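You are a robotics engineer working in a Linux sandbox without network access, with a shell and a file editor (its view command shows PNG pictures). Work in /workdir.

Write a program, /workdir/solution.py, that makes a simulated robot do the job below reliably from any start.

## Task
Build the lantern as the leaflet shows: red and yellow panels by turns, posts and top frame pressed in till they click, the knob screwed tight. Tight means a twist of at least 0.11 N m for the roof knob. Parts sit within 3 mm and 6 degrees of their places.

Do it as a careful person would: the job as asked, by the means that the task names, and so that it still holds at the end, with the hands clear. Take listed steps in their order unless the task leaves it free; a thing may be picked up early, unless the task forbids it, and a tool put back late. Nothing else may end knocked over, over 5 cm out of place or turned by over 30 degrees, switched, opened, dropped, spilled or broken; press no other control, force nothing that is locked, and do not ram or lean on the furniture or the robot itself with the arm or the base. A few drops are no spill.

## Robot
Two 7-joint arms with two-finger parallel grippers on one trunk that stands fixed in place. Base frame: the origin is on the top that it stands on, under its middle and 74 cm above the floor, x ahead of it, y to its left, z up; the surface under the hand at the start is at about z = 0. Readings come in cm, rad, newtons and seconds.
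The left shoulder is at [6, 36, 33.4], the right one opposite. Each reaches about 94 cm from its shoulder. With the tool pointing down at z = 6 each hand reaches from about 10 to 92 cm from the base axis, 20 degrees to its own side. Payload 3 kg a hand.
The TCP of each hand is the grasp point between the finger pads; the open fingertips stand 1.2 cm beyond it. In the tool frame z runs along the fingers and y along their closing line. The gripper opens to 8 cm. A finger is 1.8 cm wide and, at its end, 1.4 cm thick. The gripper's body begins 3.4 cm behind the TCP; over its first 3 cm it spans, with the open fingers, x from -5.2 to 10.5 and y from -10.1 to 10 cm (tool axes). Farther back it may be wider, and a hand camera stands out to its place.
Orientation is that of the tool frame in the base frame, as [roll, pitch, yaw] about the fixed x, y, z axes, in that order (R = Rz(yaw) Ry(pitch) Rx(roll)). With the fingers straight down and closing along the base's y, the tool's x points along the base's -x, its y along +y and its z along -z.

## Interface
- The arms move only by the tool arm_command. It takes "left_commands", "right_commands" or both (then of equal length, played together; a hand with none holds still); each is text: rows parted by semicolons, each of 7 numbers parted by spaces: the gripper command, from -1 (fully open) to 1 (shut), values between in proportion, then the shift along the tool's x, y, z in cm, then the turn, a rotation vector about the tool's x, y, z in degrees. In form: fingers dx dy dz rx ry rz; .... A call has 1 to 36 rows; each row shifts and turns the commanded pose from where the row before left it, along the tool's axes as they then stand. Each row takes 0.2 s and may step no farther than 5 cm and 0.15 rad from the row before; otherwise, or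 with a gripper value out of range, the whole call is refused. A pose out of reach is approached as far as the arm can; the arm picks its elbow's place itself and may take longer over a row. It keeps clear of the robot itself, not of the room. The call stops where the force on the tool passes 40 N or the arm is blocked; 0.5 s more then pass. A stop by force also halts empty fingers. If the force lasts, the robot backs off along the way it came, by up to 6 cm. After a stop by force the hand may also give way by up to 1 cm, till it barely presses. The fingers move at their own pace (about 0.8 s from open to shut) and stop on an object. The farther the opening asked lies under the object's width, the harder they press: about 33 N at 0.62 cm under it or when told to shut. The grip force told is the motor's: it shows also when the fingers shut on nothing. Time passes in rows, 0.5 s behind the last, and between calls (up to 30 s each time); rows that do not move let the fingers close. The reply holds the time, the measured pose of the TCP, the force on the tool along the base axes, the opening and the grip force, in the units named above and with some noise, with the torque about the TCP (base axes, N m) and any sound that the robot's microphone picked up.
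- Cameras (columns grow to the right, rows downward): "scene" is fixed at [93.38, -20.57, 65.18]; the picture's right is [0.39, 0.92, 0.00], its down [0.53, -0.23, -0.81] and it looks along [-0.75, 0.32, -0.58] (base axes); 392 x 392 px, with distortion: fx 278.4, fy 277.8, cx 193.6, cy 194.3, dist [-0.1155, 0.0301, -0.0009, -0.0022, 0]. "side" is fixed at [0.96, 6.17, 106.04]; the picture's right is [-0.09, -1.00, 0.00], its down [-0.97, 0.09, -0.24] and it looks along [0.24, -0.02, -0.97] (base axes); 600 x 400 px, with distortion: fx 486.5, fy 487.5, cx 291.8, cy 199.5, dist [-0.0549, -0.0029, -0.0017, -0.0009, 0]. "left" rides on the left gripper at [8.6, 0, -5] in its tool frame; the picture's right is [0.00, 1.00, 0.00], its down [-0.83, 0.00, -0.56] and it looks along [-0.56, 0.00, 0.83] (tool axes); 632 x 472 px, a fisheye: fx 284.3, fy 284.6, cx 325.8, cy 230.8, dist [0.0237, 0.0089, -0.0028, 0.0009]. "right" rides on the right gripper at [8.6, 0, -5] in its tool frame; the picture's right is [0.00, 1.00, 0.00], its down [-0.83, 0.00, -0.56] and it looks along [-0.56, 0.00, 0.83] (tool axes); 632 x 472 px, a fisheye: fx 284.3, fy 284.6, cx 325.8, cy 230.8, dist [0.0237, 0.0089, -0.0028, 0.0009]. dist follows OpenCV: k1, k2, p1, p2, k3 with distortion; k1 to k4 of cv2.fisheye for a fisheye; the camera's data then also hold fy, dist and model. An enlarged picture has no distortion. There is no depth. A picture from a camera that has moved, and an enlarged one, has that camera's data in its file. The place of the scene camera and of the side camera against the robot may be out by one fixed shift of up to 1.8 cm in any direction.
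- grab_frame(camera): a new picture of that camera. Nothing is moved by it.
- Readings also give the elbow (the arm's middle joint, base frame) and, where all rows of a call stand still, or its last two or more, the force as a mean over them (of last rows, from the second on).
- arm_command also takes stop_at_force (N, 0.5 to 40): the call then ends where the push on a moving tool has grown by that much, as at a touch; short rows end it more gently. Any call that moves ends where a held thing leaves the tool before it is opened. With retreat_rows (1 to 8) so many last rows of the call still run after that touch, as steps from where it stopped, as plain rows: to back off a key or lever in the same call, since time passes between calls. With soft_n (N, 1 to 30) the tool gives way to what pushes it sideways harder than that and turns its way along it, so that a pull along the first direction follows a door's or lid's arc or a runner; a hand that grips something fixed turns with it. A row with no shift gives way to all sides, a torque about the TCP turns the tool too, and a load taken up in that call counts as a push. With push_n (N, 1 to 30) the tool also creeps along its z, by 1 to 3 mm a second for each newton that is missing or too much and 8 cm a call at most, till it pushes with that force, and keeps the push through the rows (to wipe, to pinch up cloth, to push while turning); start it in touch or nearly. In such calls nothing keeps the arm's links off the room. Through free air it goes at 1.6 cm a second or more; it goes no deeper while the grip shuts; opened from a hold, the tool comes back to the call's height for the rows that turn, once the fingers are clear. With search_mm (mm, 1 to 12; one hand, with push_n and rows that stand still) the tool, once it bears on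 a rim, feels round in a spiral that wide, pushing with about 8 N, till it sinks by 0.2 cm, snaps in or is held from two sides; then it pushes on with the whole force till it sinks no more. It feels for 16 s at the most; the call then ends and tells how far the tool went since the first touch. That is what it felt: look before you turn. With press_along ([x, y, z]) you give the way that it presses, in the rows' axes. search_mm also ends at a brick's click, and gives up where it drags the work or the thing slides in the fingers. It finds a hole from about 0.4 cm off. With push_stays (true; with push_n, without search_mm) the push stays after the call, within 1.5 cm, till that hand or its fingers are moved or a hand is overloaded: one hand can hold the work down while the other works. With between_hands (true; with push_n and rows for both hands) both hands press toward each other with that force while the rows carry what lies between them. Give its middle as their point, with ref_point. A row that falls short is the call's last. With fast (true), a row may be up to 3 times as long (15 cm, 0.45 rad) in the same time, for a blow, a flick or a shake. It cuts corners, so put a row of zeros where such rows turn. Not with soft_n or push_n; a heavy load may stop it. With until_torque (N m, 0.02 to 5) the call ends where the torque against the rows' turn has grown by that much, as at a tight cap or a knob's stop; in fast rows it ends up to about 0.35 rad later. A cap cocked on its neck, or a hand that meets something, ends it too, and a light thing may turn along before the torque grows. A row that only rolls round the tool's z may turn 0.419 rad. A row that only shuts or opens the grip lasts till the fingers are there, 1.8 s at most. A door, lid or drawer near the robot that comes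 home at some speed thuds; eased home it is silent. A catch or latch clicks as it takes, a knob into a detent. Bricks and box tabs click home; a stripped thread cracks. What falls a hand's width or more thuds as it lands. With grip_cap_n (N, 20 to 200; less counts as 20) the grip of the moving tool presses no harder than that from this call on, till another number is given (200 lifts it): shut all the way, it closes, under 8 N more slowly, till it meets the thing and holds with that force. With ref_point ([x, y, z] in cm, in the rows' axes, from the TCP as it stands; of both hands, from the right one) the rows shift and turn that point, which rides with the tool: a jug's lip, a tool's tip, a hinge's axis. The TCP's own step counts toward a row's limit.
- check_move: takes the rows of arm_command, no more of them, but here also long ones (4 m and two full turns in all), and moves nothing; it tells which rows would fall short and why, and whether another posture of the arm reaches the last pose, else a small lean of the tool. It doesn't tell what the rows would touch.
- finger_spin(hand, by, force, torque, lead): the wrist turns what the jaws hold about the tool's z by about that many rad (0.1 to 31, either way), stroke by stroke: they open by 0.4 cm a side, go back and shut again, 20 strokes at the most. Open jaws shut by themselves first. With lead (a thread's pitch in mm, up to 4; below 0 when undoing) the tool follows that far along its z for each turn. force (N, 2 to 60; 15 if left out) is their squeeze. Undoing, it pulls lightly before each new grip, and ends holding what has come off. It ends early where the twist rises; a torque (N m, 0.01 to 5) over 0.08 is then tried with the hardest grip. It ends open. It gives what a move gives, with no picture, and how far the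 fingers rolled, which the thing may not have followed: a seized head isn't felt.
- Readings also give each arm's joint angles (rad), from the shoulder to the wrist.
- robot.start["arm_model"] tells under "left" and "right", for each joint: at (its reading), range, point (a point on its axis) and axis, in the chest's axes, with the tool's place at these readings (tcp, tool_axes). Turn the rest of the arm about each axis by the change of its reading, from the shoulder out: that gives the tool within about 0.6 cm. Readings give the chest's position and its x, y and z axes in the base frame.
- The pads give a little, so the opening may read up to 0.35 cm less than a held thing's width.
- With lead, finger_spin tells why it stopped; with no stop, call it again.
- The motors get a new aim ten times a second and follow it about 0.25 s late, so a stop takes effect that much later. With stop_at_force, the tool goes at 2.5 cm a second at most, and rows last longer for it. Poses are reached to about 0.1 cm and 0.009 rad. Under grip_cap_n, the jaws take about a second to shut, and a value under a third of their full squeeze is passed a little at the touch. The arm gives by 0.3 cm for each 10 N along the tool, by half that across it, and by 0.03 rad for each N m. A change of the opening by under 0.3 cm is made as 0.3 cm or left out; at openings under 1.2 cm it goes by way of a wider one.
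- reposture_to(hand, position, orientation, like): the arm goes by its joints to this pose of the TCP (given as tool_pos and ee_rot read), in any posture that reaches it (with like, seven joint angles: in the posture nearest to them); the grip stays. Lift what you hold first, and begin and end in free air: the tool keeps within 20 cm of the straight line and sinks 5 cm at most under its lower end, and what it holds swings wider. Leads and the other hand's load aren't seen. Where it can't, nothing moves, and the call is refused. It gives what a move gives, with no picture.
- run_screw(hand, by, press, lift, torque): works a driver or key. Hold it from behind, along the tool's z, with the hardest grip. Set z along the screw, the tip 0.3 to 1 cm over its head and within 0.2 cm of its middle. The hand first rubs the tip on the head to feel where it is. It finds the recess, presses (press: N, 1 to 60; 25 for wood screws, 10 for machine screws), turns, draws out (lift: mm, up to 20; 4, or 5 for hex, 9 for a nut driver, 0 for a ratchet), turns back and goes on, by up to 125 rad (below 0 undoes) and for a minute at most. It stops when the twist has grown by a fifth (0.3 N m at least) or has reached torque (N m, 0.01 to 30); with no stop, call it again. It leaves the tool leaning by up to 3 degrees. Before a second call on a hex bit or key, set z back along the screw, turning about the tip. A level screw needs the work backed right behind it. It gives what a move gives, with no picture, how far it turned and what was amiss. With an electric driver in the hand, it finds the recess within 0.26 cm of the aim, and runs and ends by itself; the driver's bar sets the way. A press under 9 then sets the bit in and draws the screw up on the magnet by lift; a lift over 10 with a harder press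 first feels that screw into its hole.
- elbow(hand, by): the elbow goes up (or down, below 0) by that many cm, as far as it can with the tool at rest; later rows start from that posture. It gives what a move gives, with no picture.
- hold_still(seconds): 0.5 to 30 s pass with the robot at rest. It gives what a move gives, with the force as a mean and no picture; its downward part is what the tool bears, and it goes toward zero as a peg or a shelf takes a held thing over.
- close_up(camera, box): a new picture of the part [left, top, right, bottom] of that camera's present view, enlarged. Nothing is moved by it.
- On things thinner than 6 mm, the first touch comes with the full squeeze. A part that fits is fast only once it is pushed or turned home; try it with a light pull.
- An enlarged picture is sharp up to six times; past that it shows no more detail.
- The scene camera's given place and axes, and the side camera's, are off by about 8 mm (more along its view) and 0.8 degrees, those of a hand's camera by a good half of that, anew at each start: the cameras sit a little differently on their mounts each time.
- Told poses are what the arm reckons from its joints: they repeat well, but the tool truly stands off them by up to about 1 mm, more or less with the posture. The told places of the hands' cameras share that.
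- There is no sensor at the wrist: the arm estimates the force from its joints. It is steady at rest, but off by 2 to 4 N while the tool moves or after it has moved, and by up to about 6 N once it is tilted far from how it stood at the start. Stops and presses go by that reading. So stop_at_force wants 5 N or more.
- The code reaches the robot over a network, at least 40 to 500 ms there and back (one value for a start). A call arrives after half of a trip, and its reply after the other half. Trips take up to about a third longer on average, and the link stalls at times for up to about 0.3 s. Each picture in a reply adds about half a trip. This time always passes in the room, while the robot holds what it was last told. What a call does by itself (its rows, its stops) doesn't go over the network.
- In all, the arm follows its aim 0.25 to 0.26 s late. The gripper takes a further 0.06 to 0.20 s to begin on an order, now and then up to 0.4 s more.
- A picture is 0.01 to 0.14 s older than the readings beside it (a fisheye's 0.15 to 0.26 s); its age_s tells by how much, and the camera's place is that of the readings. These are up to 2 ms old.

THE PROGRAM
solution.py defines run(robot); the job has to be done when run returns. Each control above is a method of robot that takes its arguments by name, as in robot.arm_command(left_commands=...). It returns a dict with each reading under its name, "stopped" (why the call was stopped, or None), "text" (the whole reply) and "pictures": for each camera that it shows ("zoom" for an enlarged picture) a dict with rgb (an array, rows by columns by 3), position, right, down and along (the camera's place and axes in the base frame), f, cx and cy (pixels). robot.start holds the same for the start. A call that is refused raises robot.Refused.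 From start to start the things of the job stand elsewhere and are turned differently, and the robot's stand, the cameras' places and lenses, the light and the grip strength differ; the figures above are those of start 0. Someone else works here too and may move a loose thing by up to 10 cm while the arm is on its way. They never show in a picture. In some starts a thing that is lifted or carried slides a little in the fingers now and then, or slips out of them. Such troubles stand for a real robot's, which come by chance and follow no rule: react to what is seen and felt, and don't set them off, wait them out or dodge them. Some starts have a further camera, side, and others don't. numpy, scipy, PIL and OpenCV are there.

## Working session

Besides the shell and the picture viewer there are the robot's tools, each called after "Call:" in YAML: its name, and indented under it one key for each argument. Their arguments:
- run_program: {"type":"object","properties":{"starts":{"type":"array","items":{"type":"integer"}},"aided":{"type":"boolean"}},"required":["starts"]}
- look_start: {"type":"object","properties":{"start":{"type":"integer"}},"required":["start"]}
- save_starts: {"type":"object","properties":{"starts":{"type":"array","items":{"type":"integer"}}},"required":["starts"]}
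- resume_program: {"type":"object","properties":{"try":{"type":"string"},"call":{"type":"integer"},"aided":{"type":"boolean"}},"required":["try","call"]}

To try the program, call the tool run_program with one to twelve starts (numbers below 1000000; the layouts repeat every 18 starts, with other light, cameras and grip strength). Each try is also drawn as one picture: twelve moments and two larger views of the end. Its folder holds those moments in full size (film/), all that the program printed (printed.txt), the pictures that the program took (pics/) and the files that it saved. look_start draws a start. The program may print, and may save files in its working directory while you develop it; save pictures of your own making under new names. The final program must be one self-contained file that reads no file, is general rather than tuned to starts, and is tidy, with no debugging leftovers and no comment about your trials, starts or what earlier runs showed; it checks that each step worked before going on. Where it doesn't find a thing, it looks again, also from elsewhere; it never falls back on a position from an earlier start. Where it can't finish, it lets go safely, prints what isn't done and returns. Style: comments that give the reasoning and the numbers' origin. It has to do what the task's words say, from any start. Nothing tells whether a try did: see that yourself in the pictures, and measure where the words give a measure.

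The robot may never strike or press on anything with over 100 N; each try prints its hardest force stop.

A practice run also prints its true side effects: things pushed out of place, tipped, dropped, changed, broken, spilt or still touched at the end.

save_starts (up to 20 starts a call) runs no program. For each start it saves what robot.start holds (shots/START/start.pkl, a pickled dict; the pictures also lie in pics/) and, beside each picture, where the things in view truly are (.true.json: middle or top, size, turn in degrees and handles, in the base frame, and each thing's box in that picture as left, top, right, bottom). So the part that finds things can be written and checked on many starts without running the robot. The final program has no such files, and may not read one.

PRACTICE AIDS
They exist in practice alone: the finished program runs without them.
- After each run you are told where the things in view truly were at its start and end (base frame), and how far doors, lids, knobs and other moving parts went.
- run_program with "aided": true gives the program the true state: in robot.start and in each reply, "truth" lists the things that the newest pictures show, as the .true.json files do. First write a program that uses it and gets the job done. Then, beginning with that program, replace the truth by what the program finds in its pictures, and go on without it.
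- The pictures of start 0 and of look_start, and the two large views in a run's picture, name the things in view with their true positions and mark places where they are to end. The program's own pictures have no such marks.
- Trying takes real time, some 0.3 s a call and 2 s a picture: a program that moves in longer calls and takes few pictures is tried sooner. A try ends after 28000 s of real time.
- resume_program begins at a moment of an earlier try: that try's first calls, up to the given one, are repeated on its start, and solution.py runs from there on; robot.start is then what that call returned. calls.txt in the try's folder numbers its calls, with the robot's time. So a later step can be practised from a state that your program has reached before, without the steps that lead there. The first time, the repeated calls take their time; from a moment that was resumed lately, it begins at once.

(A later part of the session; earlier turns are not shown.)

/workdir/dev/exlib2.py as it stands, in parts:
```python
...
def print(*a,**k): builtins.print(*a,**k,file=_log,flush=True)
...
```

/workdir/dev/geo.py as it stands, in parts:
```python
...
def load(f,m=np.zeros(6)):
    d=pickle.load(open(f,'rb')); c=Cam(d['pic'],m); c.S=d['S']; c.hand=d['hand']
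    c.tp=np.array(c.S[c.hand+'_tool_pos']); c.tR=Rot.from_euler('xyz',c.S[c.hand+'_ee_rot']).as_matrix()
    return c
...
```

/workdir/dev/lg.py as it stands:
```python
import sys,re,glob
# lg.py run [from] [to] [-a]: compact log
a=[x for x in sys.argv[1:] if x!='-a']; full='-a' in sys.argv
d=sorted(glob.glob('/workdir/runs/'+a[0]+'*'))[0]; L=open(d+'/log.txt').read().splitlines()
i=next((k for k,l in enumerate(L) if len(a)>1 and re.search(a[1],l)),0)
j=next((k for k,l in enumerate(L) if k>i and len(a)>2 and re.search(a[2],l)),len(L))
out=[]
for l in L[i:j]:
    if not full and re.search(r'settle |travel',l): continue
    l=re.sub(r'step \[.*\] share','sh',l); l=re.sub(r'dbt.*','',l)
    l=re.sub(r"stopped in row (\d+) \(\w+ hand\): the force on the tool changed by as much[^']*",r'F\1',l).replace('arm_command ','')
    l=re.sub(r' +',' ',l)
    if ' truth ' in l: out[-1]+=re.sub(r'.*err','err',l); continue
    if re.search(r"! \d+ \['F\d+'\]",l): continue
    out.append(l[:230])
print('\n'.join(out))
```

```bash
cd /workdir; python3 dev/lg.py 032_start57 "===== knob" | cut -c1-200 | sed 's/err \[.*//' | awk '!/way\?/ || (++n%12==1)' | head -70; grep -n "40 N\|passed" runs/032_start57/log.txt | cut -c1-200
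```

```text
 942 ===== knob (21.65 -25.59 1.88 t90.0 h-117 y63) 935.2 call 598
 947 inspect knob (21.99 -25.58 1.88 t90.0 h-115 y65) 0.713
 960 inspect knob (22.13 -25.58 1.88 t90.0 h-110 y70) 0.686
 961 fit#79 knob framed (22.60 -24.86 0.60 T0.2 y11.5) sh 0.43 n39 
 961 fit#80 knob framed (22.10 -25.85 1.90 t90.0 h-112 y68) sh 0.95 n126 
 961 identify knob (22.10 -25.85 1.90 t90.0 h-112 y68) 0.947 0.514 #80
 981 WAY 12.8 right (22.65 -24.51 3.04 t33.2 h44 y-112) -> (31.82 -30.29 2.37 t50.0 h0 y-0) False 2.55
 989 fit#81 knob (22.12 -25.96 1.91 t90.0 h-112 y68) sh 0.90 n45 
 994 gripped knob 2.49 [-0. -0. 0.057]
1006 fit#82 knob framed (31.01 -29.92 3.22 T9.9 y164.8) sh 0.14 n6 
1034 fit#83 knob framed (30.90 -29.99 3.28 T9.8 y165.2) sh 0.48 n40 
1034 fit#84 knob framed (30.82 -29.96 3.50 T9.7 y165.6) sh 0.45 n39 
1034 fit#85 knob framed (30.83 -30.25 3.10 T10.8 y161.4) sh 0.67 n54 
1037 touch -0.182 [-0.014 -0.064] [ 1. 0.4 -0.2]
1041 ===== knob (31.00 -30.00 0.75 T10.0 y164.8) 1037.1 call 649
1045 inspect knob (30.94 -30.17 0.60 T0.0 y-16.6) 0.723
1052 inspect knob (30.93 -29.93 0.60 T0.0 y3.9) 0.744
1053 fit#86 knob framed (30.96 -30.00 0.59 T0.1 y-10.0) sh 0.94 n74 
1053 fit#87 knob framed (32.20 -29.89 1.86 t89.9 h4 y-176) sh 0.23 n32 
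1053 identify knob (30.96 -30.00 0.59 T0.1 y-10.0) 0.937 0.66 #87
1061 way? 1.7 left (30.96 -30.00 2.04 t0.1 h-162 y-10) -> (33.53 -0.42 20.31 t0.0 h-77 y-106) False left hand would fall short: row 4, 5, 6, 7 (row 4: the arm would meet the other arm; short by 10.9 c
1089 way? 4.3 right (30.96 -30.00 2.49 t0.1 h-162 y-160) -> (33.53 -0.42 20.76 t0.0 h-77 y-31) False right hand would fall short: row 10, 11, 12 (row 10: joint 1, 7 at its end (1 is at the shoulder); 
1096 WAY 14.7 right (30.96 -30.00 2.24 t29.9 h20 y20) -> (31.00 -30.00 2.25 t30.0 h15 y15) False 2.55
1101 fit#88 knob (30.98 -30.04 0.59 T0.1 y-10.0) sh 0.88 n35 
1104 gripped knob 2.49 [ 0.023 -0. 0.045]
1108 fit#89 knob framed (31.11 -29.99 3.12 T0.2 y-14.8) sh 0.80 n39 
1115 touch 0.004 [-0.02 0.041] [-1.5 0.6 1.2]
1118 ===== knob (31.00 -30.00 0.60 T0.0 y-15.0) 1105.7 call 701
1122 inspect knob (30.99 -30.11 0.60 T0.0 y13.7) 0.728
1130 inspect knob (30.96 -29.82 0.60 T0.0 y-10.8) 0.742
1131 fit#90 knob framed (31.00 -29.92 0.61 T0.1 y20.0) sh 0.97 n78 
1131 fit#91 knob framed (32.23 -29.88 1.87 t90.0 h2 y-178) sh 0.30 n43 
1131 identify knob (31.00 -29.92 0.61 T0.1 y20.0) 0.975 0.734 #91
1160 way? 3.1 left (31.00 -29.92 2.06 t0.1 h171 y5) -> (33.53 -0.42 20.31 t0.0 h-77 y-106) False left hand would fall short: row 3, 4, 5, 6 (row 3: the arm would meet the other arm; short by 10.8 cm a
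1175 WAY 20.6 right (31.00 -29.92 2.24 t29.9 h20 y20) -> (31.00 -30.00 2.23 t30.0 h15 y15) False 2.55
1181 fit#92 knob (30.95 -29.96 0.61 T0.1 y20.0) sh 0.85 n34 
1185 gripped knob 2.49 [-0.005 0. -0.03 ]
1189 fit#93 knob framed (30.95 -29.95 3.10 T0.5 y15.0) sh 0.81 n39 
1192 touch -0.018 [0.051 0.011] [-0.8 0.4 2.2]
1195 ===== knob (31.00 -30.00 0.60 T0.0 y15.0) 1168.7 call 749
1200 inspect knob (31.04 -30.13 0.60 T0.0 y21.2) 0.732
1209 inspect knob (31.14 -29.87 0.60 T0.0 y-5.5) 0.743
1210 fit#94 knob framed (31.03 -29.95 0.60 T0.1 y-4.8) sh 0.97 n78 
1210 fit#95 knob framed (32.27 -29.98 1.85 t89.9 h-1 y179) sh 0.29 n41 
1210 identify knob (31.03 -29.95 0.60 T0.1 y-4.8) 0.975 0.657 #95
1228 way? 2.4 left (31.03 -29.95 2.05 t0.1 h144 y-5) -> (33.53 -0.42 20.31 t0.0 h-77 y-106) False left hand would fall short: row 4, 5, 6, 7 (row 4: the arm would meet the other arm; short by 10.9 cm 
1249 WAY 26.6 right (31.03 -29.95 2.24 t30.0 h10 y10) -> (31.00 -30.00 2.24 t30.0 h15 y15) False 2.55
1254 fit#96 knob (31.01 -29.99 0.60 T0.1 y-4.8) sh 0.93 n37 
1258 gripped knob 2.49 [-0.037 -0. -0.025]
1262 fit#97 knob framed (31.11 -29.95 3.05 T0.5 y-0.0) sh 0.88 n43 
1267 touch 0.009 [-0.055 0.066] [-1.5 0.3 0.7]
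1270 ===== knob (31.00 -30.00 0.60 T0.0 y0.0) 1230.6 call 798
1275 inspect knob (30.82 -29.79 0.60 T0.0 y-12.7) 0.714
1284 inspect knob (30.86 -29.87 0.60 T0.0 y30.7) 0.744
1285 fit#98 knob framed (30.96 -29.91 0.60 T0.1 y19.4) sh 0.95 n76 
1285 fit#99 knob framed (29.88 -30.23 1.90 t90.0 h-164 y16) sh 0.22 n28 
1285 identify knob (30.96 -29.91 0.60 T0.1 y19.4) 0.95 0.676 #99
1296 way? 1.7 left (30.96 -29.91 2.05 t0.1 h-169 y19) -> (33.53 -0.42 20.31 t0.0 h-77 y-106) False left hand would fall short: row 3, 4, 5, 6 (row 3: the arm would meet the other arm; short by 10.8 cm
1321 way? 4.0 left (30.96 -29.91 2.50 t0.1 h-169 y-26) -> (33.53 -0.42 20.76 t0.0 h-77 y134) False left hand would fall short: row 4, 5, 6, 7 (row 4: the arm would meet the other arm; short by 10.9 cm
1329 WAY 32.7 right (30.96 -29.91 2.24 t29.9 h19 y19) -> (31.00 -30.00 2.24 t30.0 h15 y15) False 2.55
1334 fit#100 knob (30.94 -29.97 0.60 T0.1 y19.4) sh 0.88 n35 
1338 gripped knob 2.49 [-0.002 0. -0.082]
1342 fit#101 knob framed (31.00 -29.98 3.06 T0.0 y15.0) sh 0.83 n40 
1347 touch 0.009 [-0.03 0.028] [-0.4 1.6 0.8]
1350 ===== knob (31.00 -30.00 0.60 T0.0 y15.0) 1294.9 call 847
1355 inspect knob (31.01 -30.13 0.60 T0.0 y14.6) 0.731
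1364 inspect knob (31.21 -29.98 0.60 T0.0 y9.6) 0.747
1366 fit#102 knob framed (31.00 -29.95 0.60 T0.1 y-6.0) sh 0.97 n78 
1366 fit#103 knob framed (32.23 -29.99 1.85 t89.9 h-1 y179) sh 0.31 n44 
1366 identify knob (31.00 -29.95 0.60 T0.1 y-6.0) 0.975 0.629 #103
78: 158    ! 99 arm_command ['stopped in row 1 (left hand): the force on the tool passed its limit at 40 N (the readings are from after the ']
```

```bash
cd /workdir; python3 dev/lg.py 032_start60 "===== knob" | cut -c1-200 | sed 's/err \[.*//' | awk '!/way\?/ || (++n%12==1)' | head -90
```

```text
1018 ===== knob (20.70 -25.72 1.88 t90.0 h130 y-50) 973.4 call 664
1025 ! 668 ['left hand out of reach, approached as far as the arm can: row 2 (row 2: joint 1 at its end (1 is at the should']
1025 REPOSTURE clock: 982.9
left_tool_pos: [31.85, -17.99, 25.96]
left_ee_rot: [3.138, -0.34, -1.567]
left_contact_force: [1.3, 1.2, -0.3]
left_wrist_torque: [-0.12, 0.06, -0.12]
left_gripper_width: 8.01
left_grasp_
1028 SETBACK the left arm didn't get through
1028 ===== knob (20.70 -25.72 1.88 t90.0 h130 y-50) 985.1 call 675
1043 inspect knob (21.65 -26.37 0.60 T0.0 y-29.7) 0.714
1055 inspect knob (21.83 -26.26 0.60 T0.0 y-33.5) 0.756
1056 fit#86 knob framed (21.65 -26.36 0.60 T0.0 y-30.1) sh 0.36 n29 
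1056 fit#87 knob framed (20.97 -25.53 1.87 t89.9 h129 y-51) sh 0.93 n116 
1056 identify knob (20.97 -25.53 1.87 t89.9 h129 y-51) 0.928 0.614 #87
1072 WAY 14.1 left (21.92 -26.61 3.15 t33.3 h-12 y144) -> (31.97 30.33 2.39 t50.0 h-0 y-0) False 2.55
1077 fit#88 knob (20.97 -25.63 1.88 t89.9 h129 y-51) sh 0.94 n48 
1080 gripped knob 2.47 [ 0.016 -0. -0.073]
1092 fit#89 knob framed (30.83 29.99 3.22 T10.0 y-164.8) sh 0.30 n9 
1105 ! 723 ['right hand out of reach, approached as far as the arm can: row 7 (row 7: joint 7 at its end (1 is at the shoul', 'stopped in row 8 (left hand): the held thing left the tool; the commanded
1113 fit#90 knob framed (30.83 29.99 3.22 T10.0 y-164.8) sh 0.20 n6 
1113 fit#91 knob framed (30.62 29.98 3.19 T10.4 y-165.0) sh 0.26 n9 
1113 fit#92 knob framed (30.82 30.07 1.50 T12.9 y-163.7) sh 0.40 n16 
1113 SETBACK the knob slipped out
1113 ===== knob (29.37 30.00 1.28 t90.0 h-180 y0) 1071.0 call 726
1117 inspect knob (22.22 24.01 1.88 t90.0 h-96 y84) 0.783
1127 inspect knob (22.41 24.05 1.88 t90.0 h-91 y89) 0.737
1128 fit#93 knob framed (22.77 25.43 0.66 T0.2 y19.5) sh 0.26 n25 
1129 fit#94 knob framed (22.76 24.27 1.91 t90.0 h-86 y94) sh 0.44 n64 
1129 fit#95 knob framed (22.41 24.33 1.43 T74.6 y56.5) sh 0.39 n57 
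1129 fit#96 knob framed (22.65 25.64 0.91 T10.3 y170.4) sh 0.45 n42 
1129 identify knob (22.76 24.27 1.91 t90.0 h-86 y94) 0.441 0.567 #96
1136 inspect knob (22.84 25.63 0.60 T0.0 y-4.2) 0.686
1138 fit#97 knob framed (22.81 25.40 0.68 T0.1 y19.2) sh 0.28 n40 
1138 fit#98 knob framed (23.19 24.41 1.92 t90.0 h-69 y111) sh 0.40 n76 
1138 fit#99 knob framed (23.05 24.44 2.56 t66.9 h-74 y109) sh 0.88 n167 
1138 fit#100 knob framed (22.58 25.63 0.80 T10.5 y-138.1) sh 0.40 n54 
1138 identify knob (23.05 24.44 2.56 t66.9 h-74 y109) 0.879 0.65 #100
1142 WAY 16.1 right (22.68 25.72 2.78 t15.1 h-14 y100) -> (33.11 -27.73 2.58 t30.0 h30 y-150) False 2.55
1147 fit#101 knob (23.12 24.40 2.55 t66.9 h-74 y109) sh 0.98 n42 
1157 gripped knob 2.47 [ 0.02 0. -0.006]
1169 fit#102 knob framed (34.17 -27.07 4.42 t90.2 h29 y-151) sh 0.40 n12 
1203 fit#103 knob framed (34.17 -27.07 4.42 t90.2 h29 y-151) sh 0.18 n13 
1203 fit#104 knob framed (33.97 -27.24 4.34 t90.3 h27 y-153) sh 0.32 n26 
1203 fit#105 knob framed (34.00 -27.24 4.32 t91.2 h27 y-153) sh 0.39 n34 
1212 touch 0.028 [ 0.062 -0.058] [-1.7 -0.8 -1.6]
1215 ===== knob (34.00 -27.00 1.88 t90.0 h30 y-150) 1167.3 call 792
1222 inspect knob (33.07 -27.78 0.60 T0.0 y0.2) 0.714
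1229 inspect knob (33.13 -27.48 0.60 T0.0 y15.1) 0.751
1231 fit#106 knob framed (33.09 -27.66 0.63 T0.1 y7.0) sh 0.49 n40 
1231 fit#107 knob framed (34.09 -27.06 1.86 t89.8 h31 y-149) sh 0.90 n124 
1231 identify knob (34.09 -27.06 1.86 t89.8 h31 y-149) 0.899 0.602 #107
1265 way? 18.7 left (32.84 -27.80 2.19 t20.2 h-149 y31) -> (30.81 30.00 2.37 t50.0 h-0 y-0) False left hand would fall short: row 3, 4, 5, 6 (row 3: the arm would meet the other arm; short by 11.6 cm 
1267 WAY 20.4 right (32.84 -27.80 2.24 t29.8 h31 y31) -> (32.75 -27.72 2.26 t30.0 h30 y30) False 2.55
1272 fit#108 knob (34.08 -27.05 1.86 t89.8 h30 y-150) sh 0.99 n69 
1276 gripped knob 2.47 [-0.009 0. -0.037]
1279 fit#109 knob framed (34.08 -26.86 4.30 t90.1 h30 y-150) sh 0.97 n63 
1288 touch -0.051 [ 0.031 -0.031] [-2.9 0.1 -0.2]
1291 ===== knob (34.00 -27.00 1.88 t90.0 h30 y-150) 1236.0 call 830
1296 inspect knob (33.00 -27.59 0.60 T0.0 y6.4) 0.714
1305 inspect knob (32.95 -27.47 0.60 T0.0 y15.6) 0.738
1306 fit#110 knob framed (32.95 -27.66 0.63 T0.1 y3.7) sh 0.47 n38 
1306 fit#111 knob framed (33.98 -27.05 1.87 t89.8 h30 y-150) sh 0.88 n124 
1306 identify knob (33.98 -27.05 1.87 t89.8 h30 y-150) 0.879 0.626 #111
1346 WAY 26.3 right (32.73 -27.78 2.24 t29.8 h30 y30) -> (32.75 -27.72 2.25 t30.0 h30 y30) False 2.55
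1352 fit#112 knob (33.97 -27.06 1.87 t89.8 h30 y-150) sh 0.96 n67 
1359 gripped knob 2.47 [ 0.047 0. -0.085]
1362 fit#113 knob framed (34.00 -26.95 4.37 t90.0 h30 y-150) sh 0.97 n63 
1371 touch -0.058 [0.109 0.031] [-2.8 0.3 0.3]
1374 ===== knob (34.00 -27.00 1.88 t90.0 h30 y-150) 1304.4 call 870
1379 inspect knob (33.06 -27.61 0.60 T0.0 y3.8) 0.714
1390 inspect knob (33.11 -27.37 0.60 T0.0 y13.8) 0.745
1391 fit#114 knob framed (33.10 -27.56 0.63 T0.1 y1.6) sh 0.53 n42 
1391 fit#115 knob framed (34.11 -26.95 1.87 t89.8 h30 y-150) sh 0.89 n123 
1391 identify knob (34.11 -26.95 1.87 t89.8 h30 y-150) 0.891 0.617 #115
1442 WAY 32.3 right (32.85 -27.68 2.24 t29.8 h30 y30) -> (32.75 -27.72 2.25 t30.0 h30 y30) False 2.55
1447 fit#116 knob (34.10 -26.99 1.86 t89.8 h30 y-150) sh 0.96 n67 
1454 gripped knob 2.47 [-0.006 0. -0.019]
1458 fit#117 knob framed (34.12 -26.90 4.36 t90.1 h30 y-150) sh 0.97 n63 
1467 touch -0.051 [-0.008 0.048] [0. 2.1 0.5]
1470 ===== knob (34.00 -27.00 1.88 t90.0 h30 y-150) 1382.2 call 912
1475 inspect knob (32.91 -27.58 0.60 T0.0 y2.2) 0.714
1483 inspect knob (33.05 -27.36 0.60 T0.0 y15.5) 0.737
1485 fit#118 knob framed (32.98 -27.57 0.63 T0.1 y3.0) sh 0.42 n34 
1485 fit#119 knob framed (33.99 -26.98 1.87 t89.8 h30 y-150) sh 0.88 n121 
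1485 identify knob (33.99 -26.98 1.87 t89.8 h30 y-150) 0.877 0.626 #119
1536 WAY 38.3 right (32.73 -27.70 2.24 t29.8 h30 y30) -> (32.75 -27.72 2.25 t30.0 h30 y30) False 2.55
1542 fit#120 knob (33.98 -26.99 1.87 t89.8 h30 y-150) sh 0.99 n68 
1549 gripped knob 2.47 [-0.034 0. -0.018]
```

```bash
cd /workdir; sed -n '640,644p' runs/032_start57/calls.txt | cut -c1-400; ls runs/032_start57 | grep -v fit | head -60 | tr '\n' ' '; python3 - <<'EOF'
import pickle,glob,numpy as np
np.set_printoptions(precision=2,suppress=True,linewidth=200)
for s in (57,60):
  print(s)
  for f in sorted(glob.glob(f'/workdir/runs/032_start{s}/cp*.pkl'))[10:22]:
    r=pickle.load(open(f,'rb'))['readings']
    print(f[-8:-4],*[np.array(r[k]) for k in ('left_tool_pos','left_joint angles','right_tool_pos','right_joint angles')])
EOF
python3 - <<'EOF'
import pickle
s=pickle.load(open('/workdir/shots/0/start.pkl','rb'))
for j in s['arm_model']['left']['joints'] if 'joints' in s['arm_model']['left'] else [s['arm_model']['left']]: print(j)
for j in s['arm_model']['right']['joints'] if 'joints' in s['arm_model']['right'] else [s['arm_model']['right']]: print(j)
EOF
```

```text
640 1017.9 s check_move
641 1019.5 s arm_command
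642 1019.7 s check_move
643 1027.5 s arm_command
644 1029.8 s arm_command
calls.txt cp0064.pkl cp0105.pkl cp0142.pkl cp0176.pkl cp0199.pkl cp0224.pkl cp0251.pkl cp0276.pkl cp0302.pkl cp0331.pkl cp0364.pkl cp0391.pkl cp0420.pkl cp0452.pkl cp0480.pkl cp0506.pkl cp0556.pkl cp0598.pkl cp0649.pkl cp0701.pkl cp0749.pkl cp0798.pkl cp0847.pkl cp0899.pkl cp0957.pkl cp1013.pkl cp1070.pkl cp1119.pkl cp1168.pkl cp1216.pkl cp1265.pkl film film.png log.txt pics printed.txt solution.py 57
0364 [32.09 64.05 37.95] [-2.59  1.21  2.2   2.4  -0.86  1.67  0.74] [38.6  -9.51 17.07] [ 0.07 -0.1   0.63  2.65  0.12  0.58 -3.04]
0391 [32.09 64.04 37.95] [-2.59  1.21  2.2   2.4  -0.86  1.67  0.74] [39.8  35.11 17.14] [ 1.09  0.93  0.11  1.08 -0.29  1.08  1.3 ]
0420 [38.72  8.18 17.84] [-0.97  0.89  1.64  2.53 -1.09  1.06  0.91] [ 31.84 -63.98  38.02] [ 0.16 -0.83 -0.78  2.45 -0.56  1.38  0.47]
0452 [33.4  -0.35 17.06] [-0.63  1.21  1.61  2.42 -1.3   1.34 -0.89] [ 31.87 -63.96  38.02] [ 0.15 -0.82 -0.78  2.45 -0.56  1.38  0.47]
0480 [32.23 64.07 37.99] [-2.5   1.32  2.19  2.38 -0.94  1.77  0.82] [33.81 -0.37 17.17] [ 1.12 -0.01 -0.22  2.55  0.    0.6  -0.62]
0506 [32.24 64.04 37.98] [-2.5   1.32  2.19  2.38 -0.94  1.77  0.82] [33.52 -0.6  17.15] [ 1.01 -0.01 -0.1   2.56  0.    0.59  1.45]
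0556 [33.53 -0.55 22.83] [-0.96  0.57  1.84  2.57 -0.83  0.73  0.43] [ 31.97 -63.94  37.98] [-0.79 -0.55 -0.03  2.48 -0.02  1.21 -0.03]
0598 [32.36 64.01 38.12] [-2.47  1.33  2.19  2.37 -0.95  1.8   0.83] [33.53 -0.67 25.22] [ 0.37 -0.26  0.52  2.57  0.39  0.73 -1.21]
0649 [32.25 64.01 37.83] [-2.6   1.18  2.19  2.4  -0.85  1.66  0.74] [ 32.01 -30.07   9.31] [ 2.27 -0.41 -2.19  2.55 -0.19  1.23  0.22]
0701 [32.24 64.02 37.83] [-2.6   1.18  2.19  2.4  -0.85  1.66  0.74] [ 30.84 -30.     9.26] [ 1.96  1.01 -1.46  2.73  0.99  1.36 -0.79]
0749 [32.24 64.02 37.83] [-2.6   1.18  2.19  2.4  -0.85  1.66  0.74] [ 31.04 -30.02   9.21] [ 1.95  1.01 -1.45  2.72  0.99  1.36 -0.79]
0798 [32.26 64.01 37.82] [-2.6   1.18  2.19  2.4  -0.85  1.66  0.74] [ 31.01 -30.01   9.26] [ 1.97  1.11 -1.46  2.72  1.04  1.44 -0.83]
60
0380 [25.71 -0.18 17.06] [ 1.4  -0.11 -0.34  2.68 -0.07  0.57 -0.36] [ 31.84 -63.92  38.01] [ 0.09 -0.78 -0.74  2.45 -0.51  1.36  0.43]
0429 [32.14 64.01 37.97] [ 0.1  -0.78 -0.75  2.45 -0.51  1.35  0.42] [41.79 -7.68 17.1 ] [ 0.99  0.01 -0.33  2.54  0.    0.59  0.06]
0457 [32.13 64.02 37.96] [ 0.1  -0.78 -0.75  2.45 -0.51  1.35  0.42] [41.39 35.53 17.25] [ 1.41  1.05 -0.49  0.95  0.28  1.15  1.04]
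0489 [40.17  9.84 17.81] [ 1.28 -0.1  -0.64  2.62 -0.1   0.6   0.29] [ 32.51 -64.09  37.66] [ 0.61 -1.25 -0.96  2.39 -0.9   1.71  0.78]
0520 [35.71  0.83 16.99] [ 0.99  0.02 -0.12  2.52  0.    0.6   1.49] [ 32.5  -64.11  37.66] [ 0.6  -1.25 -0.96  2.39 -0.9   1.71  0.78]
0544 [35.56  0.43 17.04] [ 1.19  0.02 -0.31  2.52  0.01  0.59  0.45] [ 32.5  -64.09  37.66] [ 0.6  -1.24 -0.96  2.39 -0.9   1.71  0.78]
0575 [32.09 64.03 38.18] [ 0.26 -0.9  -0.84  2.44 -0.63  1.43  0.53] [36.16  0.82 17.12] [ 1.18  0.06 -0.29  2.47  0.03  0.62 -0.78]
0625 [35.84  0.69 22.81] [ 1.6  -0.14 -0.73  2.48 -0.13  0.76  1.05] [ 31.93 -63.97  38.03] [-0.56 -0.57 -0.23  2.48 -0.13  1.22  0.08]
0664 [35.87  0.69 25.21] [ 1.94 -0.29 -1.06  2.45 -0.34  0.86  0.95] [ 31.94 -63.96  38.02] [-0.56 -0.57 -0.23  2.48 -0.13  1.22  0.08]
0675 [ 32.03 -18.02  38.01] [ 2.81 -0.95 -1.37  2.   -0.97  1.14 -2.99] [ 31.94 -63.96  38.02] [-0.56 -0.57 -0.23  2.48 -0.13  1.22  0.08]
0726 [31.78 30.31  4.8 ] [-0.02  0.37  0.15  2.53  0.07  1.11  0.09] [ 31.98 -63.95  38.07] [-1.07 -0.56  0.22  2.48  0.12  1.22 -0.14]
0792 [31.39 63.91 38.46] [-0.02 -0.75 -0.67  2.47 -0.45  1.32  0.37] [ 33.06 -27.65   9.75] [-0.34  0.03  0.68  2.74 -0.14  0.89 -3.22]
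{'at': [-0.47717, -0.51051, 0.05184, 2.65691, 0.03002, 0.99431, -0.44768], 'range': [[-2.86234, 2.86234], [-1.72788, 1.72788], [-2.86234, 2.86234], [0.10472, 3.03687], [-2.86234, 2.86234], [-0.57596, 3.12414], [-3.64774, 2.07694]], 'point': [[6.0, 36.0, 0.0], [6.0, 36.0, 0.0], [-7.72, 28.91, 27.57], [-1.14, 31.83, 31.6], [32.04, 47.51, 17.6], [32.04, 47.51, 17.6], [39.98, 51.33, 6.91]], 'axis': [[0.0, 0.0, -1.0], [-0.4593, 0.8883, 0.0], [0.4341, 0.2244, -0.8725], [-0.4185, 0.9079, 0.0253], [-0.7558, -0.3636, 0.5446], [-0.4334, 0.9012, 0.0002], [-0.0005, -0.0004, 1.0]], 'slides': [False, False, False, False, False, False, False], 'tcp': [39.98, 51.34, -3.09], 'tool_axes': [[-1.0, -0.0006, -0.0005], [-0.0006, 1.0, 0.0004], [0.0005, 0.0004, -1.0]]}
{'at': [0.6648, 0.09041, 0.08639, 1.94988, -0.0089, 1.10165, 0.75433], 'range': [[-2.86234, 2.86234], [-1.72788, 1.72788], [-2.86234, 2.86234], [0.10472, 3.03687], [-2.86234, 2.86234], [-0.57596, 3.12414], [-3.64774, 2.07694]], 'point': [[6.0, -36.0, 0.0], [6.0, -36.0, 0.0], [8.25, -34.24, 31.47], [14.25, -28.63, 30.73], [41.97, -2.66, 20.73], [41.97, -2.66, 20.73], [48.38, 3.37, 10.03]], 'axis': [[0.0, 0.0, 1.0], [-0.6169, 0.7871, 0.0], [0.0711, 0.0557, 0.9959], [-0.6822, 0.7311, 0.0078], [0.6497, 0.6111, -0.4521], [-0.6852, 0.7284, -0.0001], [0.0001, 0.0, -1.0]], 'slides': [False, False, False, False, False, False, False], 'tcp': [48.38, 3.37, 0.03], 'tool_axes': [[-1.0, -0.0006, -0.0001], [-0.0006, 1.0, 0.0], [0.0001, 0.0, -1.0]]}
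```

```bash
cd /workdir; python3 dev/lg.py 032_start65 "===== candle \(" | cut -c1-230 | sed 's/err \[.*//' | awk '!/way\?/ || (++n%3==1)' | head -24; echo; python3 dev/lg.py 032_start36 "===== candle" | cut -c1-230 | sed 's/err \[.*//' | awk '!/way\?/ || (++n%5==1)' | head -44
```

```text
 178 ===== candle (18.70 40.53 0.00 T0.0 y-1.7) 199.1 call 114
 189 inspect candle (18.50 40.24 -0.00 T0.0 y1.7) 0.909
 199 inspect candle (18.80 40.31 0.00 T0.0 y-3.8) 0.952
 201 fit#18 candle framed (18.68 40.35 -0.07 T0.2 y0.4) sh 0.84 n127 
 201 identify candle (18.68 40.35 -0.07 T0.2 y0.4) 0.836 0.952 #18
 206 way? 11.2 left (18.70 40.34 4.53 t30.1 h30 y-150) -> (36.53 5.40 6.15 t30.0 h48 y-132) False left hand would fall short: row 7, 8, 9 (row 7: the arm would meet the robot's body; short by 2.3 cm and 0.0 rad; another posture of
 215 in the way red panel (29.43 40.68 0.60 T0.0 y89.8)
 215 ===== candle (18.68 40.35 -0.07 T0.2 y0.4) 238.1 call 143
 221 inspect candle (24.50 38.16 1.80 t90.0 h1 y-179) 0.909
 231 inspect candle (18.71 40.24 -0.00 T0.0 y14.0) 0.952
 233 fit#19 candle framed (18.67 40.31 -0.05 T0.2 y8.2) sh 0.75 n113 
 233 fit#20 candle framed (18.66 40.34 -0.06 T0.6 y3.1) sh 0.77 n118 
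 233 fit#21 candle framed (19.95 39.84 0.23 T17.7 y66.9) sh 0.14 n23 
 233 identify candle (18.67 40.31 -0.05 T0.2 y8.2) 0.748 0.952 #21
 241 inspect candle (18.88 40.30 0.00 T0.0 y21.0) 0.868
 243 fit#22 candle framed (18.67 40.32 -0.04 T0.2 y15.2) sh 0.77 n182 
 243 fit#23 candle framed (19.25 40.75 -0.02 T9.5 y18.3) sh 0.25 n61 
 243 fit#24 candle framed (22.86 38.70 1.08 T42.5 y-76.0) sh 0.07 n18 
 243 identify candle (18.67 40.32 -0.04 T0.2 y15.2) 0.771 0.872 #24
 245 in the way red panel (29.43 40.68 0.60 T0.0 y89.8)
 251 fit#25 red panel (29.46 40.56 0.59 T1.1 y90.1) sh 1.00 n50 
 252 ===== candle (18.67 40.32 -0.04 T0.2 y15.2) 278.2 call 170
 259 inspect candle (18.55 40.08 0.00 T0.0 y9.2) 0.909
 268 inspect candle (18.67 40.40 0.00 T0.0 y1.3) 0.952

 99 ===== candle holder (0.45 24.20 0.00 T0.0 y-0.1) 99.5 call 65
 112 inspect candle holder (0.50 23.93 0.00 T0.0 y0.9) 0.909
 123 inspect candle holder (0.35 23.98 0.00 T0.0 y-0.4) 0.942
 125 fit#9 candle holder framed (0.29 23.98 -0.01 T0.1 y9.2) sh 0.80 n170 
 126 fit#10 candle holder framed (0.31 23.99 2.85 t0.1 h6 y9) sh 0.84 n127 
 126 identify candle holder (0.29 23.98 -0.01 T0.1 y9.2) 0.802 0.952 #10
 131 way? 13.3 left (0.29 23.98 2.99 t50.1 h-111 y-111) -> (31.32 5.15 4.20 t50.0 h-137 y-137) False left hand would fall short: row 6, 7, 8 (row 6: the arm would meet the robot's body; short by 9.5 cm and 0.0 rad; another posture
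 136 way? 18.8 left (0.29 23.98 1.61 t50.1 h-111 y-111) -> (46.00 54.00 1.63 t50.0 h-0 y-0) False left hand would fall short: row 6, 7, 8 (row 6: the arm would meet the robot's body; short by 9.9 cm and 0.0 rad; another posture of
 150 way? 21.9 left (0.29 23.98 1.86 t30.1 h-111 y69) -> (46.00 54.00 1.87 t30.0 h30 y-150) False left hand would fall short: row 6, 7, 8 (row 6: joint 2, 4 at its end (1 is at the shoulder); short by 21.7 cm and 0.0 rad; no clear
 151 in the way candle (10.39 21.09 0.00 T0.0 y17.0)
 156 inspect candle (10.76 21.05 0.00 T0.0 y-1.4) 0.909
 165 inspect candle (10.67 21.17 0.00 T0.0 y7.4) 0.952
 167 fit#11 candle framed (10.87 21.13 -0.07 T0.2 y11.2) sh 0.94 n143 
 167 identify candle (10.87 21.13 -0.07 T0.2 y11.2) 0.941 0.952 #11
 175 WAY 8.2 right (10.87 21.12 3.98 t20.2 h-79 y101) -> (40.00 -51.00 4.05 t20.0 h-30 y150) False 3.6
 182 fit#12 candle (10.67 21.15 -0.08 T0.3 y11.2) sh 0.73 n61 
 187 gripped candle 3.52 [-0.075 0. -0.014]
 196 fit#13 candle framed (39.77 -51.12 5.74 T0.6 y59.8) sh 0.83 n77 
 200 touch -0.017 [ 0.029 -0.016] [-0.5 -2.7 1.5]
 203 ===== candle holder (0.29 23.98 -0.01 T0.1 y9.2) 192.4 call 147
 213 inspect candle holder (-0.19 23.94 0.00 T0.0 y-8.8) 0.909
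 234 inspect candle holder (0.09 23.95 -0.00 T0.0 y-10.8) 0.951
 235 fit#14 candle holder framed (0.05 24.00 0.04 T0.2 y-0.5) sh 0.84 n179 
 236 fit#15 candle holder framed (0.03 24.01 2.91 t0.1 h168 y-1) sh 0.88 n143 
 236 identify candle holder (0.05 24.00 0.04 T0.2 y-0.5) 0.844 0.952 #15
 239 ! 169 ["left hand out of reach, approached as far as the arm can: row 2 (row 2: the arm would meet the robot's body; s"]
 242 ! 173 ["left hand out of reach, approached as far as the arm can: row 2 (row 2: the arm would meet the robot's body; s"]
 245 ! 176 ["left hand out of reach, approached as far as the arm can: row 2 (row 2: the arm would meet the robot's body; s"]
 248 ! 179 ["left hand out of reach, approached as far as the arm can: row 2 (row 2: the arm would meet the robot's body; s"]
 257 ! 185 ["left hand out of reach, approached as far as the arm can: row 2 (row 2: the arm would meet the robot's body; s"]
 264 way? 14.2 left (0.04 24.00 3.04 t30.1 h-106 y74) -> (31.32 5.15 4.20 t30.0 h13 y-167) False left hand would fall short: row 2, 3, 4, 5, 6, 7, 8, 9, 10, 11, 12, 13 (row 2: the arm would meet the robot's body; short by 31.3 cm 
 265 ! 190 ["left hand out of reach, approached as far as the arm can: row 2 (row 2: the arm would meet the robot's body; s"]
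 268 ! 193 ["left hand out of reach, approached as far as the arm can: row 2 (row 2: the arm would meet the robot's body; s"]
 271 ! 197 ["left hand out of reach, approached as far as the arm can: row 2 (row 2: the arm would meet the robot's body; s"]
 279 ! 203 ["left hand out of reach, approached as far as the arm can: row 2 (row 2: the arm would meet the robot's body; s"]
 281 ! 206 ["left hand out of reach, approached as far as the arm can: row 2 (row 2: the arm would meet the robot's body; s"]
 283 way? 16.4 left (0.04 24.00 2.64 t30.1 h-121 y59) -> (46.00 54.00 2.60 t30.0 h30 y-150) False left hand would fall short: row 2, 3, 4, 5, 6, 7, 8, 9, 10, 11, 12 (row 2: the arm would meet the robot's body; short by 31.3 cm and
 284 ! 209 ["left hand out of reach, approached as far as the arm can: row 2 (row 2: the arm would meet the robot's body; s"]
 297 ! 215 ["left hand out of reach, approached as far as the arm can: row 2 (row 2: the arm would meet the robot's body; s"]
 301 ! 219 ["left hand out of reach, approached as far as the arm can: row 2 (row 2: the arm would meet the robot's body; s"]
 304 ! 222 ["left hand out of reach, approached as far as the arm can: row 2 (row 2: the arm would meet the robot's body; s"]
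 314 ! 228 ["left hand out of reach, approached as far as the arm can: row 2 (row 2: the arm would meet the robot's body; s"]
 316 way? 18.1 left (0.05 24.00 1.87 t30.1 h-121 y59) -> (46.00 54.00 1.83 t30.0 h30 y-150) False left hand would fall short: row 2, 3, 4, 5, 6, 7, 8, 9, 10, 11, 12 (row 2: the arm would meet the robot's body; short by 31.3 cm and
 318 ! 231 ["left hand out of reach, approached as far as the arm can: row 2 (row 2: the arm would meet the robot's body; s"]
```

```bash
cd /workdir; python3 dev/lg.py 032_start60 "===== candle \(" "===== post" -a | cut -c1-200 | sed 's/err \[.*//' | awk '!/way\?/ || (++n%3==1)' | head -24; echo; python3 dev/lg.py 032_start71 "===== candle \(" "===== red" | cut -c1-220 | sed 's/err \[.*//' | grep -E "SETBACK|WAY|way\?|=====|!|REPOS" | awk '!/way\?/ || (++n%6==1)' | head -50; sed -n 66,80p runs/032_start57/log.txt | cut -c1-200
```

```text
 180 ===== candle (12.77 25.36 -0.00 T0.0 y12.6) 169.8 call 108
 183 travel left (18.86 14.88 12.99 t45.0 h-60 y-60) [ 0.002 -0.047 -0.001 0.001 -0.004 -0.001] None via z26
 186 inspect candle (17.85 27.58 1.80 t90.0 h6 y-174) 0.909
 192 travel left (29.19 35.57 20.94 t45.0 h30 y30) [-0.027 -0.047 -0.042 -0.001 -0.003 -0. ] None via z26
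 194 inspect candle (13.05 25.05 0.00 T0.0 y-11.9) 0.952
 196 fit#18 candle framed (13.11 25.29 -0.07 T0.1 y0.4) sh 0.83 n127 
 196 identify candle (13.11 25.29 -0.07 T0.1 y0.4) 0.83 0.952 #18
 200 travel left (32.00 64.00 38.00 t0.0 h-135 y45) [ 0.06 0.04 -0.03 -0. 0.005 -0. ] None via z38
 202 WAY 5.7 right (13.11 25.29 3.98 t30.1 h-60 y120) -> (35.80 0.66 5.55 t30.0 h20 y-160) True 3.6
 210 travel right (14.03 23.72 10.74 t30.1 h-60 y120) [ 0.122 0.002 -0.062 0.004 -0.001 -0.005] None via z38
 213 fit#19 candle (13.10 25.54 -0.06 T0.1 y0.4) sh 0.70 n60 
 214 settle [-0.023 -0.003 0.003 -0.006 0.002 -0.003]
 215 settle [0.047 0.017 0.003 0.003 0.001 0.006]
 216 settle [ 0.017 -0.023 0.013 -0.001 -0.007 -0.002]
 216 settle [ 0.007 0.047 -0.027 0.002 0.003 -0.002]
 218 ! 135 ["right hand out of reach, approached as far as the arm can: row 2 (row 2: the arm would meet the robot's body; "]
 218 SETBACK the hand met something on its way to the candle
 218 ===== candle (13.10 25.54 -0.06 T0.1 y0.4) 207.2 call 135
 222 travel right (17.22 18.35 26.65 t15.0 h-60 y120) [ 0.092 -0.053 0.074 -0.005 -0.001 0.005] None via z27
 225 inspect candle (19.13 16.60 1.80 t90.0 h113 y-67) 0.227
 232 travel right (17.95 12.61 17.29 t15.0 h-150 y30) [-0.108 -0.011 0.03 0.003 0.002 -0.001] None via z27
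 235 inspect candle (13.49 25.19 0.00 T0.0 y24.4) 0.784
 236 fit#20 candle framed (13.31 25.78 -0.06 T0.1 y7.7) sh 0.88 n76 
 236 fit#21 candle framed (12.66 26.06 1.80 t90.0 h-107 y73) sh 0.14 n12 

 156 ===== candle (0.14 11.86 0.00 T0.0 y13.4) 163.1 call 110
 199 SETBACK no place to look from
 199 ===== candle (0.17 11.52 0.00 T0.0 y-5.4) 180.7 call 156
 226 WAY 3.2 right (0.12 11.67 4.01 t20.4 h30 y-149) -> (27.85 -5.43 5.57 t20.0 h-9 y171) True 3.6
 260 ===== post (38.86 -41.05 0.60 T0.0 y90.8) 239.6 call 205
 267 WAY 1.1 right (38.86 -41.05 10.00 t10.0 h-14 y-14) -> (33.27 -7.92 10.62 t10.0 h51 y51) True 1.2
 294 ! 228 ['heard: snap', 'F1']
 298 ===== post (34.66 -41.11 0.60 T0.0 y90.8) 276.5 call 232
 304 WAY 1.7 right (34.66 -41.11 10.00 t20.0 h-14 y-14) -> (22.35 -3.08 10.62 t20.0 h66 y66) True 1.2
 329 ! 250 ['heard: snap', 'F1']
 331 ===== post (30.46 -41.17 0.60 T0.0 y90.8) 306.2 call 253
 339 WAY 2.4 right (30.46 -41.17 10.00 t30.0 h-14 y166) -> (28.50 -11.56 10.60 t30.0 h21 y-159) True 1.2
 386 ! 288 ['heard: snap', 'F1']
 389 ===== post (26.26 -41.23 0.60 T0.0 y90.8) 356.8 call 291
 406 way? 3.2 left (26.26 -41.23 10.00 t20.0 h46 y-134) -> (27.15 0.38 10.65 t20.0 h-24 y156) False left hand would fall short: row 9 (row 9: the arm would meet the other arm; short by 1.0 cm and 0.0 rad; no clear postur
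 406 WAY 3.3 right (26.26 -41.23 10.00 t40.0 h-14 y-14) -> (27.15 0.38 10.65 t39.9 h51 y51) True 1.2
 449 ! 326 ['heard: snap', 'F1']
 452 ===== post (22.06 -41.29 0.60 T0.0 y90.8) 409.1 call 329
 466 WAY 4.3 right (22.06 -41.29 10.00 t40.0 h-14 y166) -> (32.61 -2.19 10.63 t40.0 h51 y-129) True 1.2
 502 ! 363 ['heard: snap', 'F1']
 507 ===== post (17.86 -41.35 0.60 T0.0 y90.8) 458.9 call 367
 561 way? 8.4 right (17.86 -41.35 10.60 t40.0 h-29 y151) -> (22.92 -9.25 11.25 t40.0 h96 y-84) True right hand would fall short: row 11 (row 11: the arm would meet the robot's body; short by 0.6 cm and 0.0 rad; another p
 585 WAY 9.3 right (17.86 -41.35 11.20 t40.0 h-29 y151) -> (22.92 -9.25 11.85 t40.0 h126 y-54) True 1.2
 594 ! 437 ["right hand out of reach, approached as far as the arm can: row 1 (row 1: the arm would meet the robot's body; "]
 594 SETBACK the hand met something on its way to the post
 594 ===== post (17.40 -41.48 0.61 T0.4 y90.8) 494.1 call 437
 626 way? 9.0 right (17.44 -41.46 10.01 t39.9 h1 y-179) -> (22.92 -9.25 10.65 t40.0 h96 y-84) False right hand would fall short: row 12 (row 12: the arm would meet the robot's body; short by 2.0 cm and 0.0 rad; no clear 
 660 way? 10.4 left (17.44 -41.46 10.61 t39.9 h16 y-164) -> (22.92 -9.25 11.25 t40.0 h-24 y156) False left hand would fall short: row 12 (row 12: the arm would meet the robot's body; short by 5.1 cm and 0.0 rad; no clear
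 680 WAY 12.2 right (17.44 -41.46 10.01 t39.9 h-44 y136) -> (22.92 -9.25 10.65 t40.0 h96 y-84) True 1.2
 690 ! 522 ["right hand out of reach, approached as far as the arm can: row 1 (row 1: the arm would meet the robot's body; "]
 690 SETBACK the hand met something on its way to the post
 690 ===== post (17.39 -41.48 0.60 T0.1 y90.8) 531.8 call 522
 717 way? 8.9 right (17.41 -41.46 10.00 t69.9 h-29 y-29) -> (22.92 -9.25 10.65 t70.0 h-174 y-174) True right hand would fall short: row 15, 16, 17, 18, 19, 20 (row 15: joint 4 at its end (1 is at the shoulder); short by 
 752 way? 10.4 left (17.41 -41.46 10.60 t39.9 h16 y-164) -> (22.92 -9.25 11.25 t40.0 h-24 y156) False left hand would fall short: row 12 (row 12: the arm would meet the robot's body; short by 5.1 cm and 0.0 rad; no clear
 785 way? 12.3 right (17.41 -41.46 10.00 t49.8 h1 y-179) -> (22.92 -9.25 10.65 t50.0 h-174 y6) True right hand would fall short: row 21 (row 21: joint 2, 4 at its end (1 is at the shoulder); short by 3.1 cm and 0.0 rad; 
 796 WAY 12.7 right (17.41 -41.46 10.00 t69.9 h-29 y-29) -> (38.58 -41.51 10.01 t70.0 h1 y1) False 1.2
 844 ===== post (38.58 -41.51 0.61 T0.0 y120.8) 603.3 call 651
 847 WAY 1.8 right (38.58 -41.51 10.01 t20.0 h-14 y166) -> (22.92 -9.25 10.65 t20.0 h111 y-69) True 1.2
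 880 ! 673 ['heard: snap', 'F1']
 140     settle [-0.005  0.006 -0.031 -0.002  0.004 -0.001]
 142 gripped candle holder 4.44 [-0.003 -0.     0.031]
 147 travel left (33.44 -0.38 7.33 t0.0 h-47 y133) [-0.02   0.086 -0.009 -0.    -0.003  0.003] None via z8
 149   fit#12 candle holder framed (33.42 -0.41 4.75 T0.1 y-62.2) step [-0.07 -0.   -0.02] [ 0.   0.2 -0. ] share 0.82 n94 dbt [0.04 0.02 0.03]
 149       truth candle holder err [-0.08  0.09 -0.05] tilt 0 yaw 160.0
 151   fit#13 lantern  (33.44 -0.37 0.02 T0.0 y28.0) step [0.01 0.01 0.02] [0. 0. 0.] share 0.97 n149 dbt [0.01 0.02 0.02]
 151       lean [] [([33.5, -0.4, 1.2], -92.0)]
 153     settle [-0.072 -0.033  0.081  0.002  0.001  0.004]
 154     settle [ 0.018  0.007 -0.039 -0.005 -0.002 -0.005]
 155     settle [ 0.018 -0.013  0.001  0.003  0.003  0.004]
 156    ! 98 arm_command ['stopped in row 1 (left hand): the force on the tool changed by as much as was asked; the commanded pose now li']
 157  touch 0.849 [ 0.002 -0.007] [ 0.8 -0.3 -1.9]
 158    ! 99 arm_command ['stopped in row 1 (left hand): the force on the tool passed its limit at 40 N (the readings are from after the ']
 160  pressed -0.201 [ 0.062 -0.047] [-0.4 -0.1 -0.7] 0
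 165   fit#14 candle holder  (33.54 -0.47 1.30 T0.9 y-62.0) step [0.14 0.04 0.09] [-0.2  0.8 -0. ] share 0.63 n47 dbt [0.06 0.03 0.06]
```

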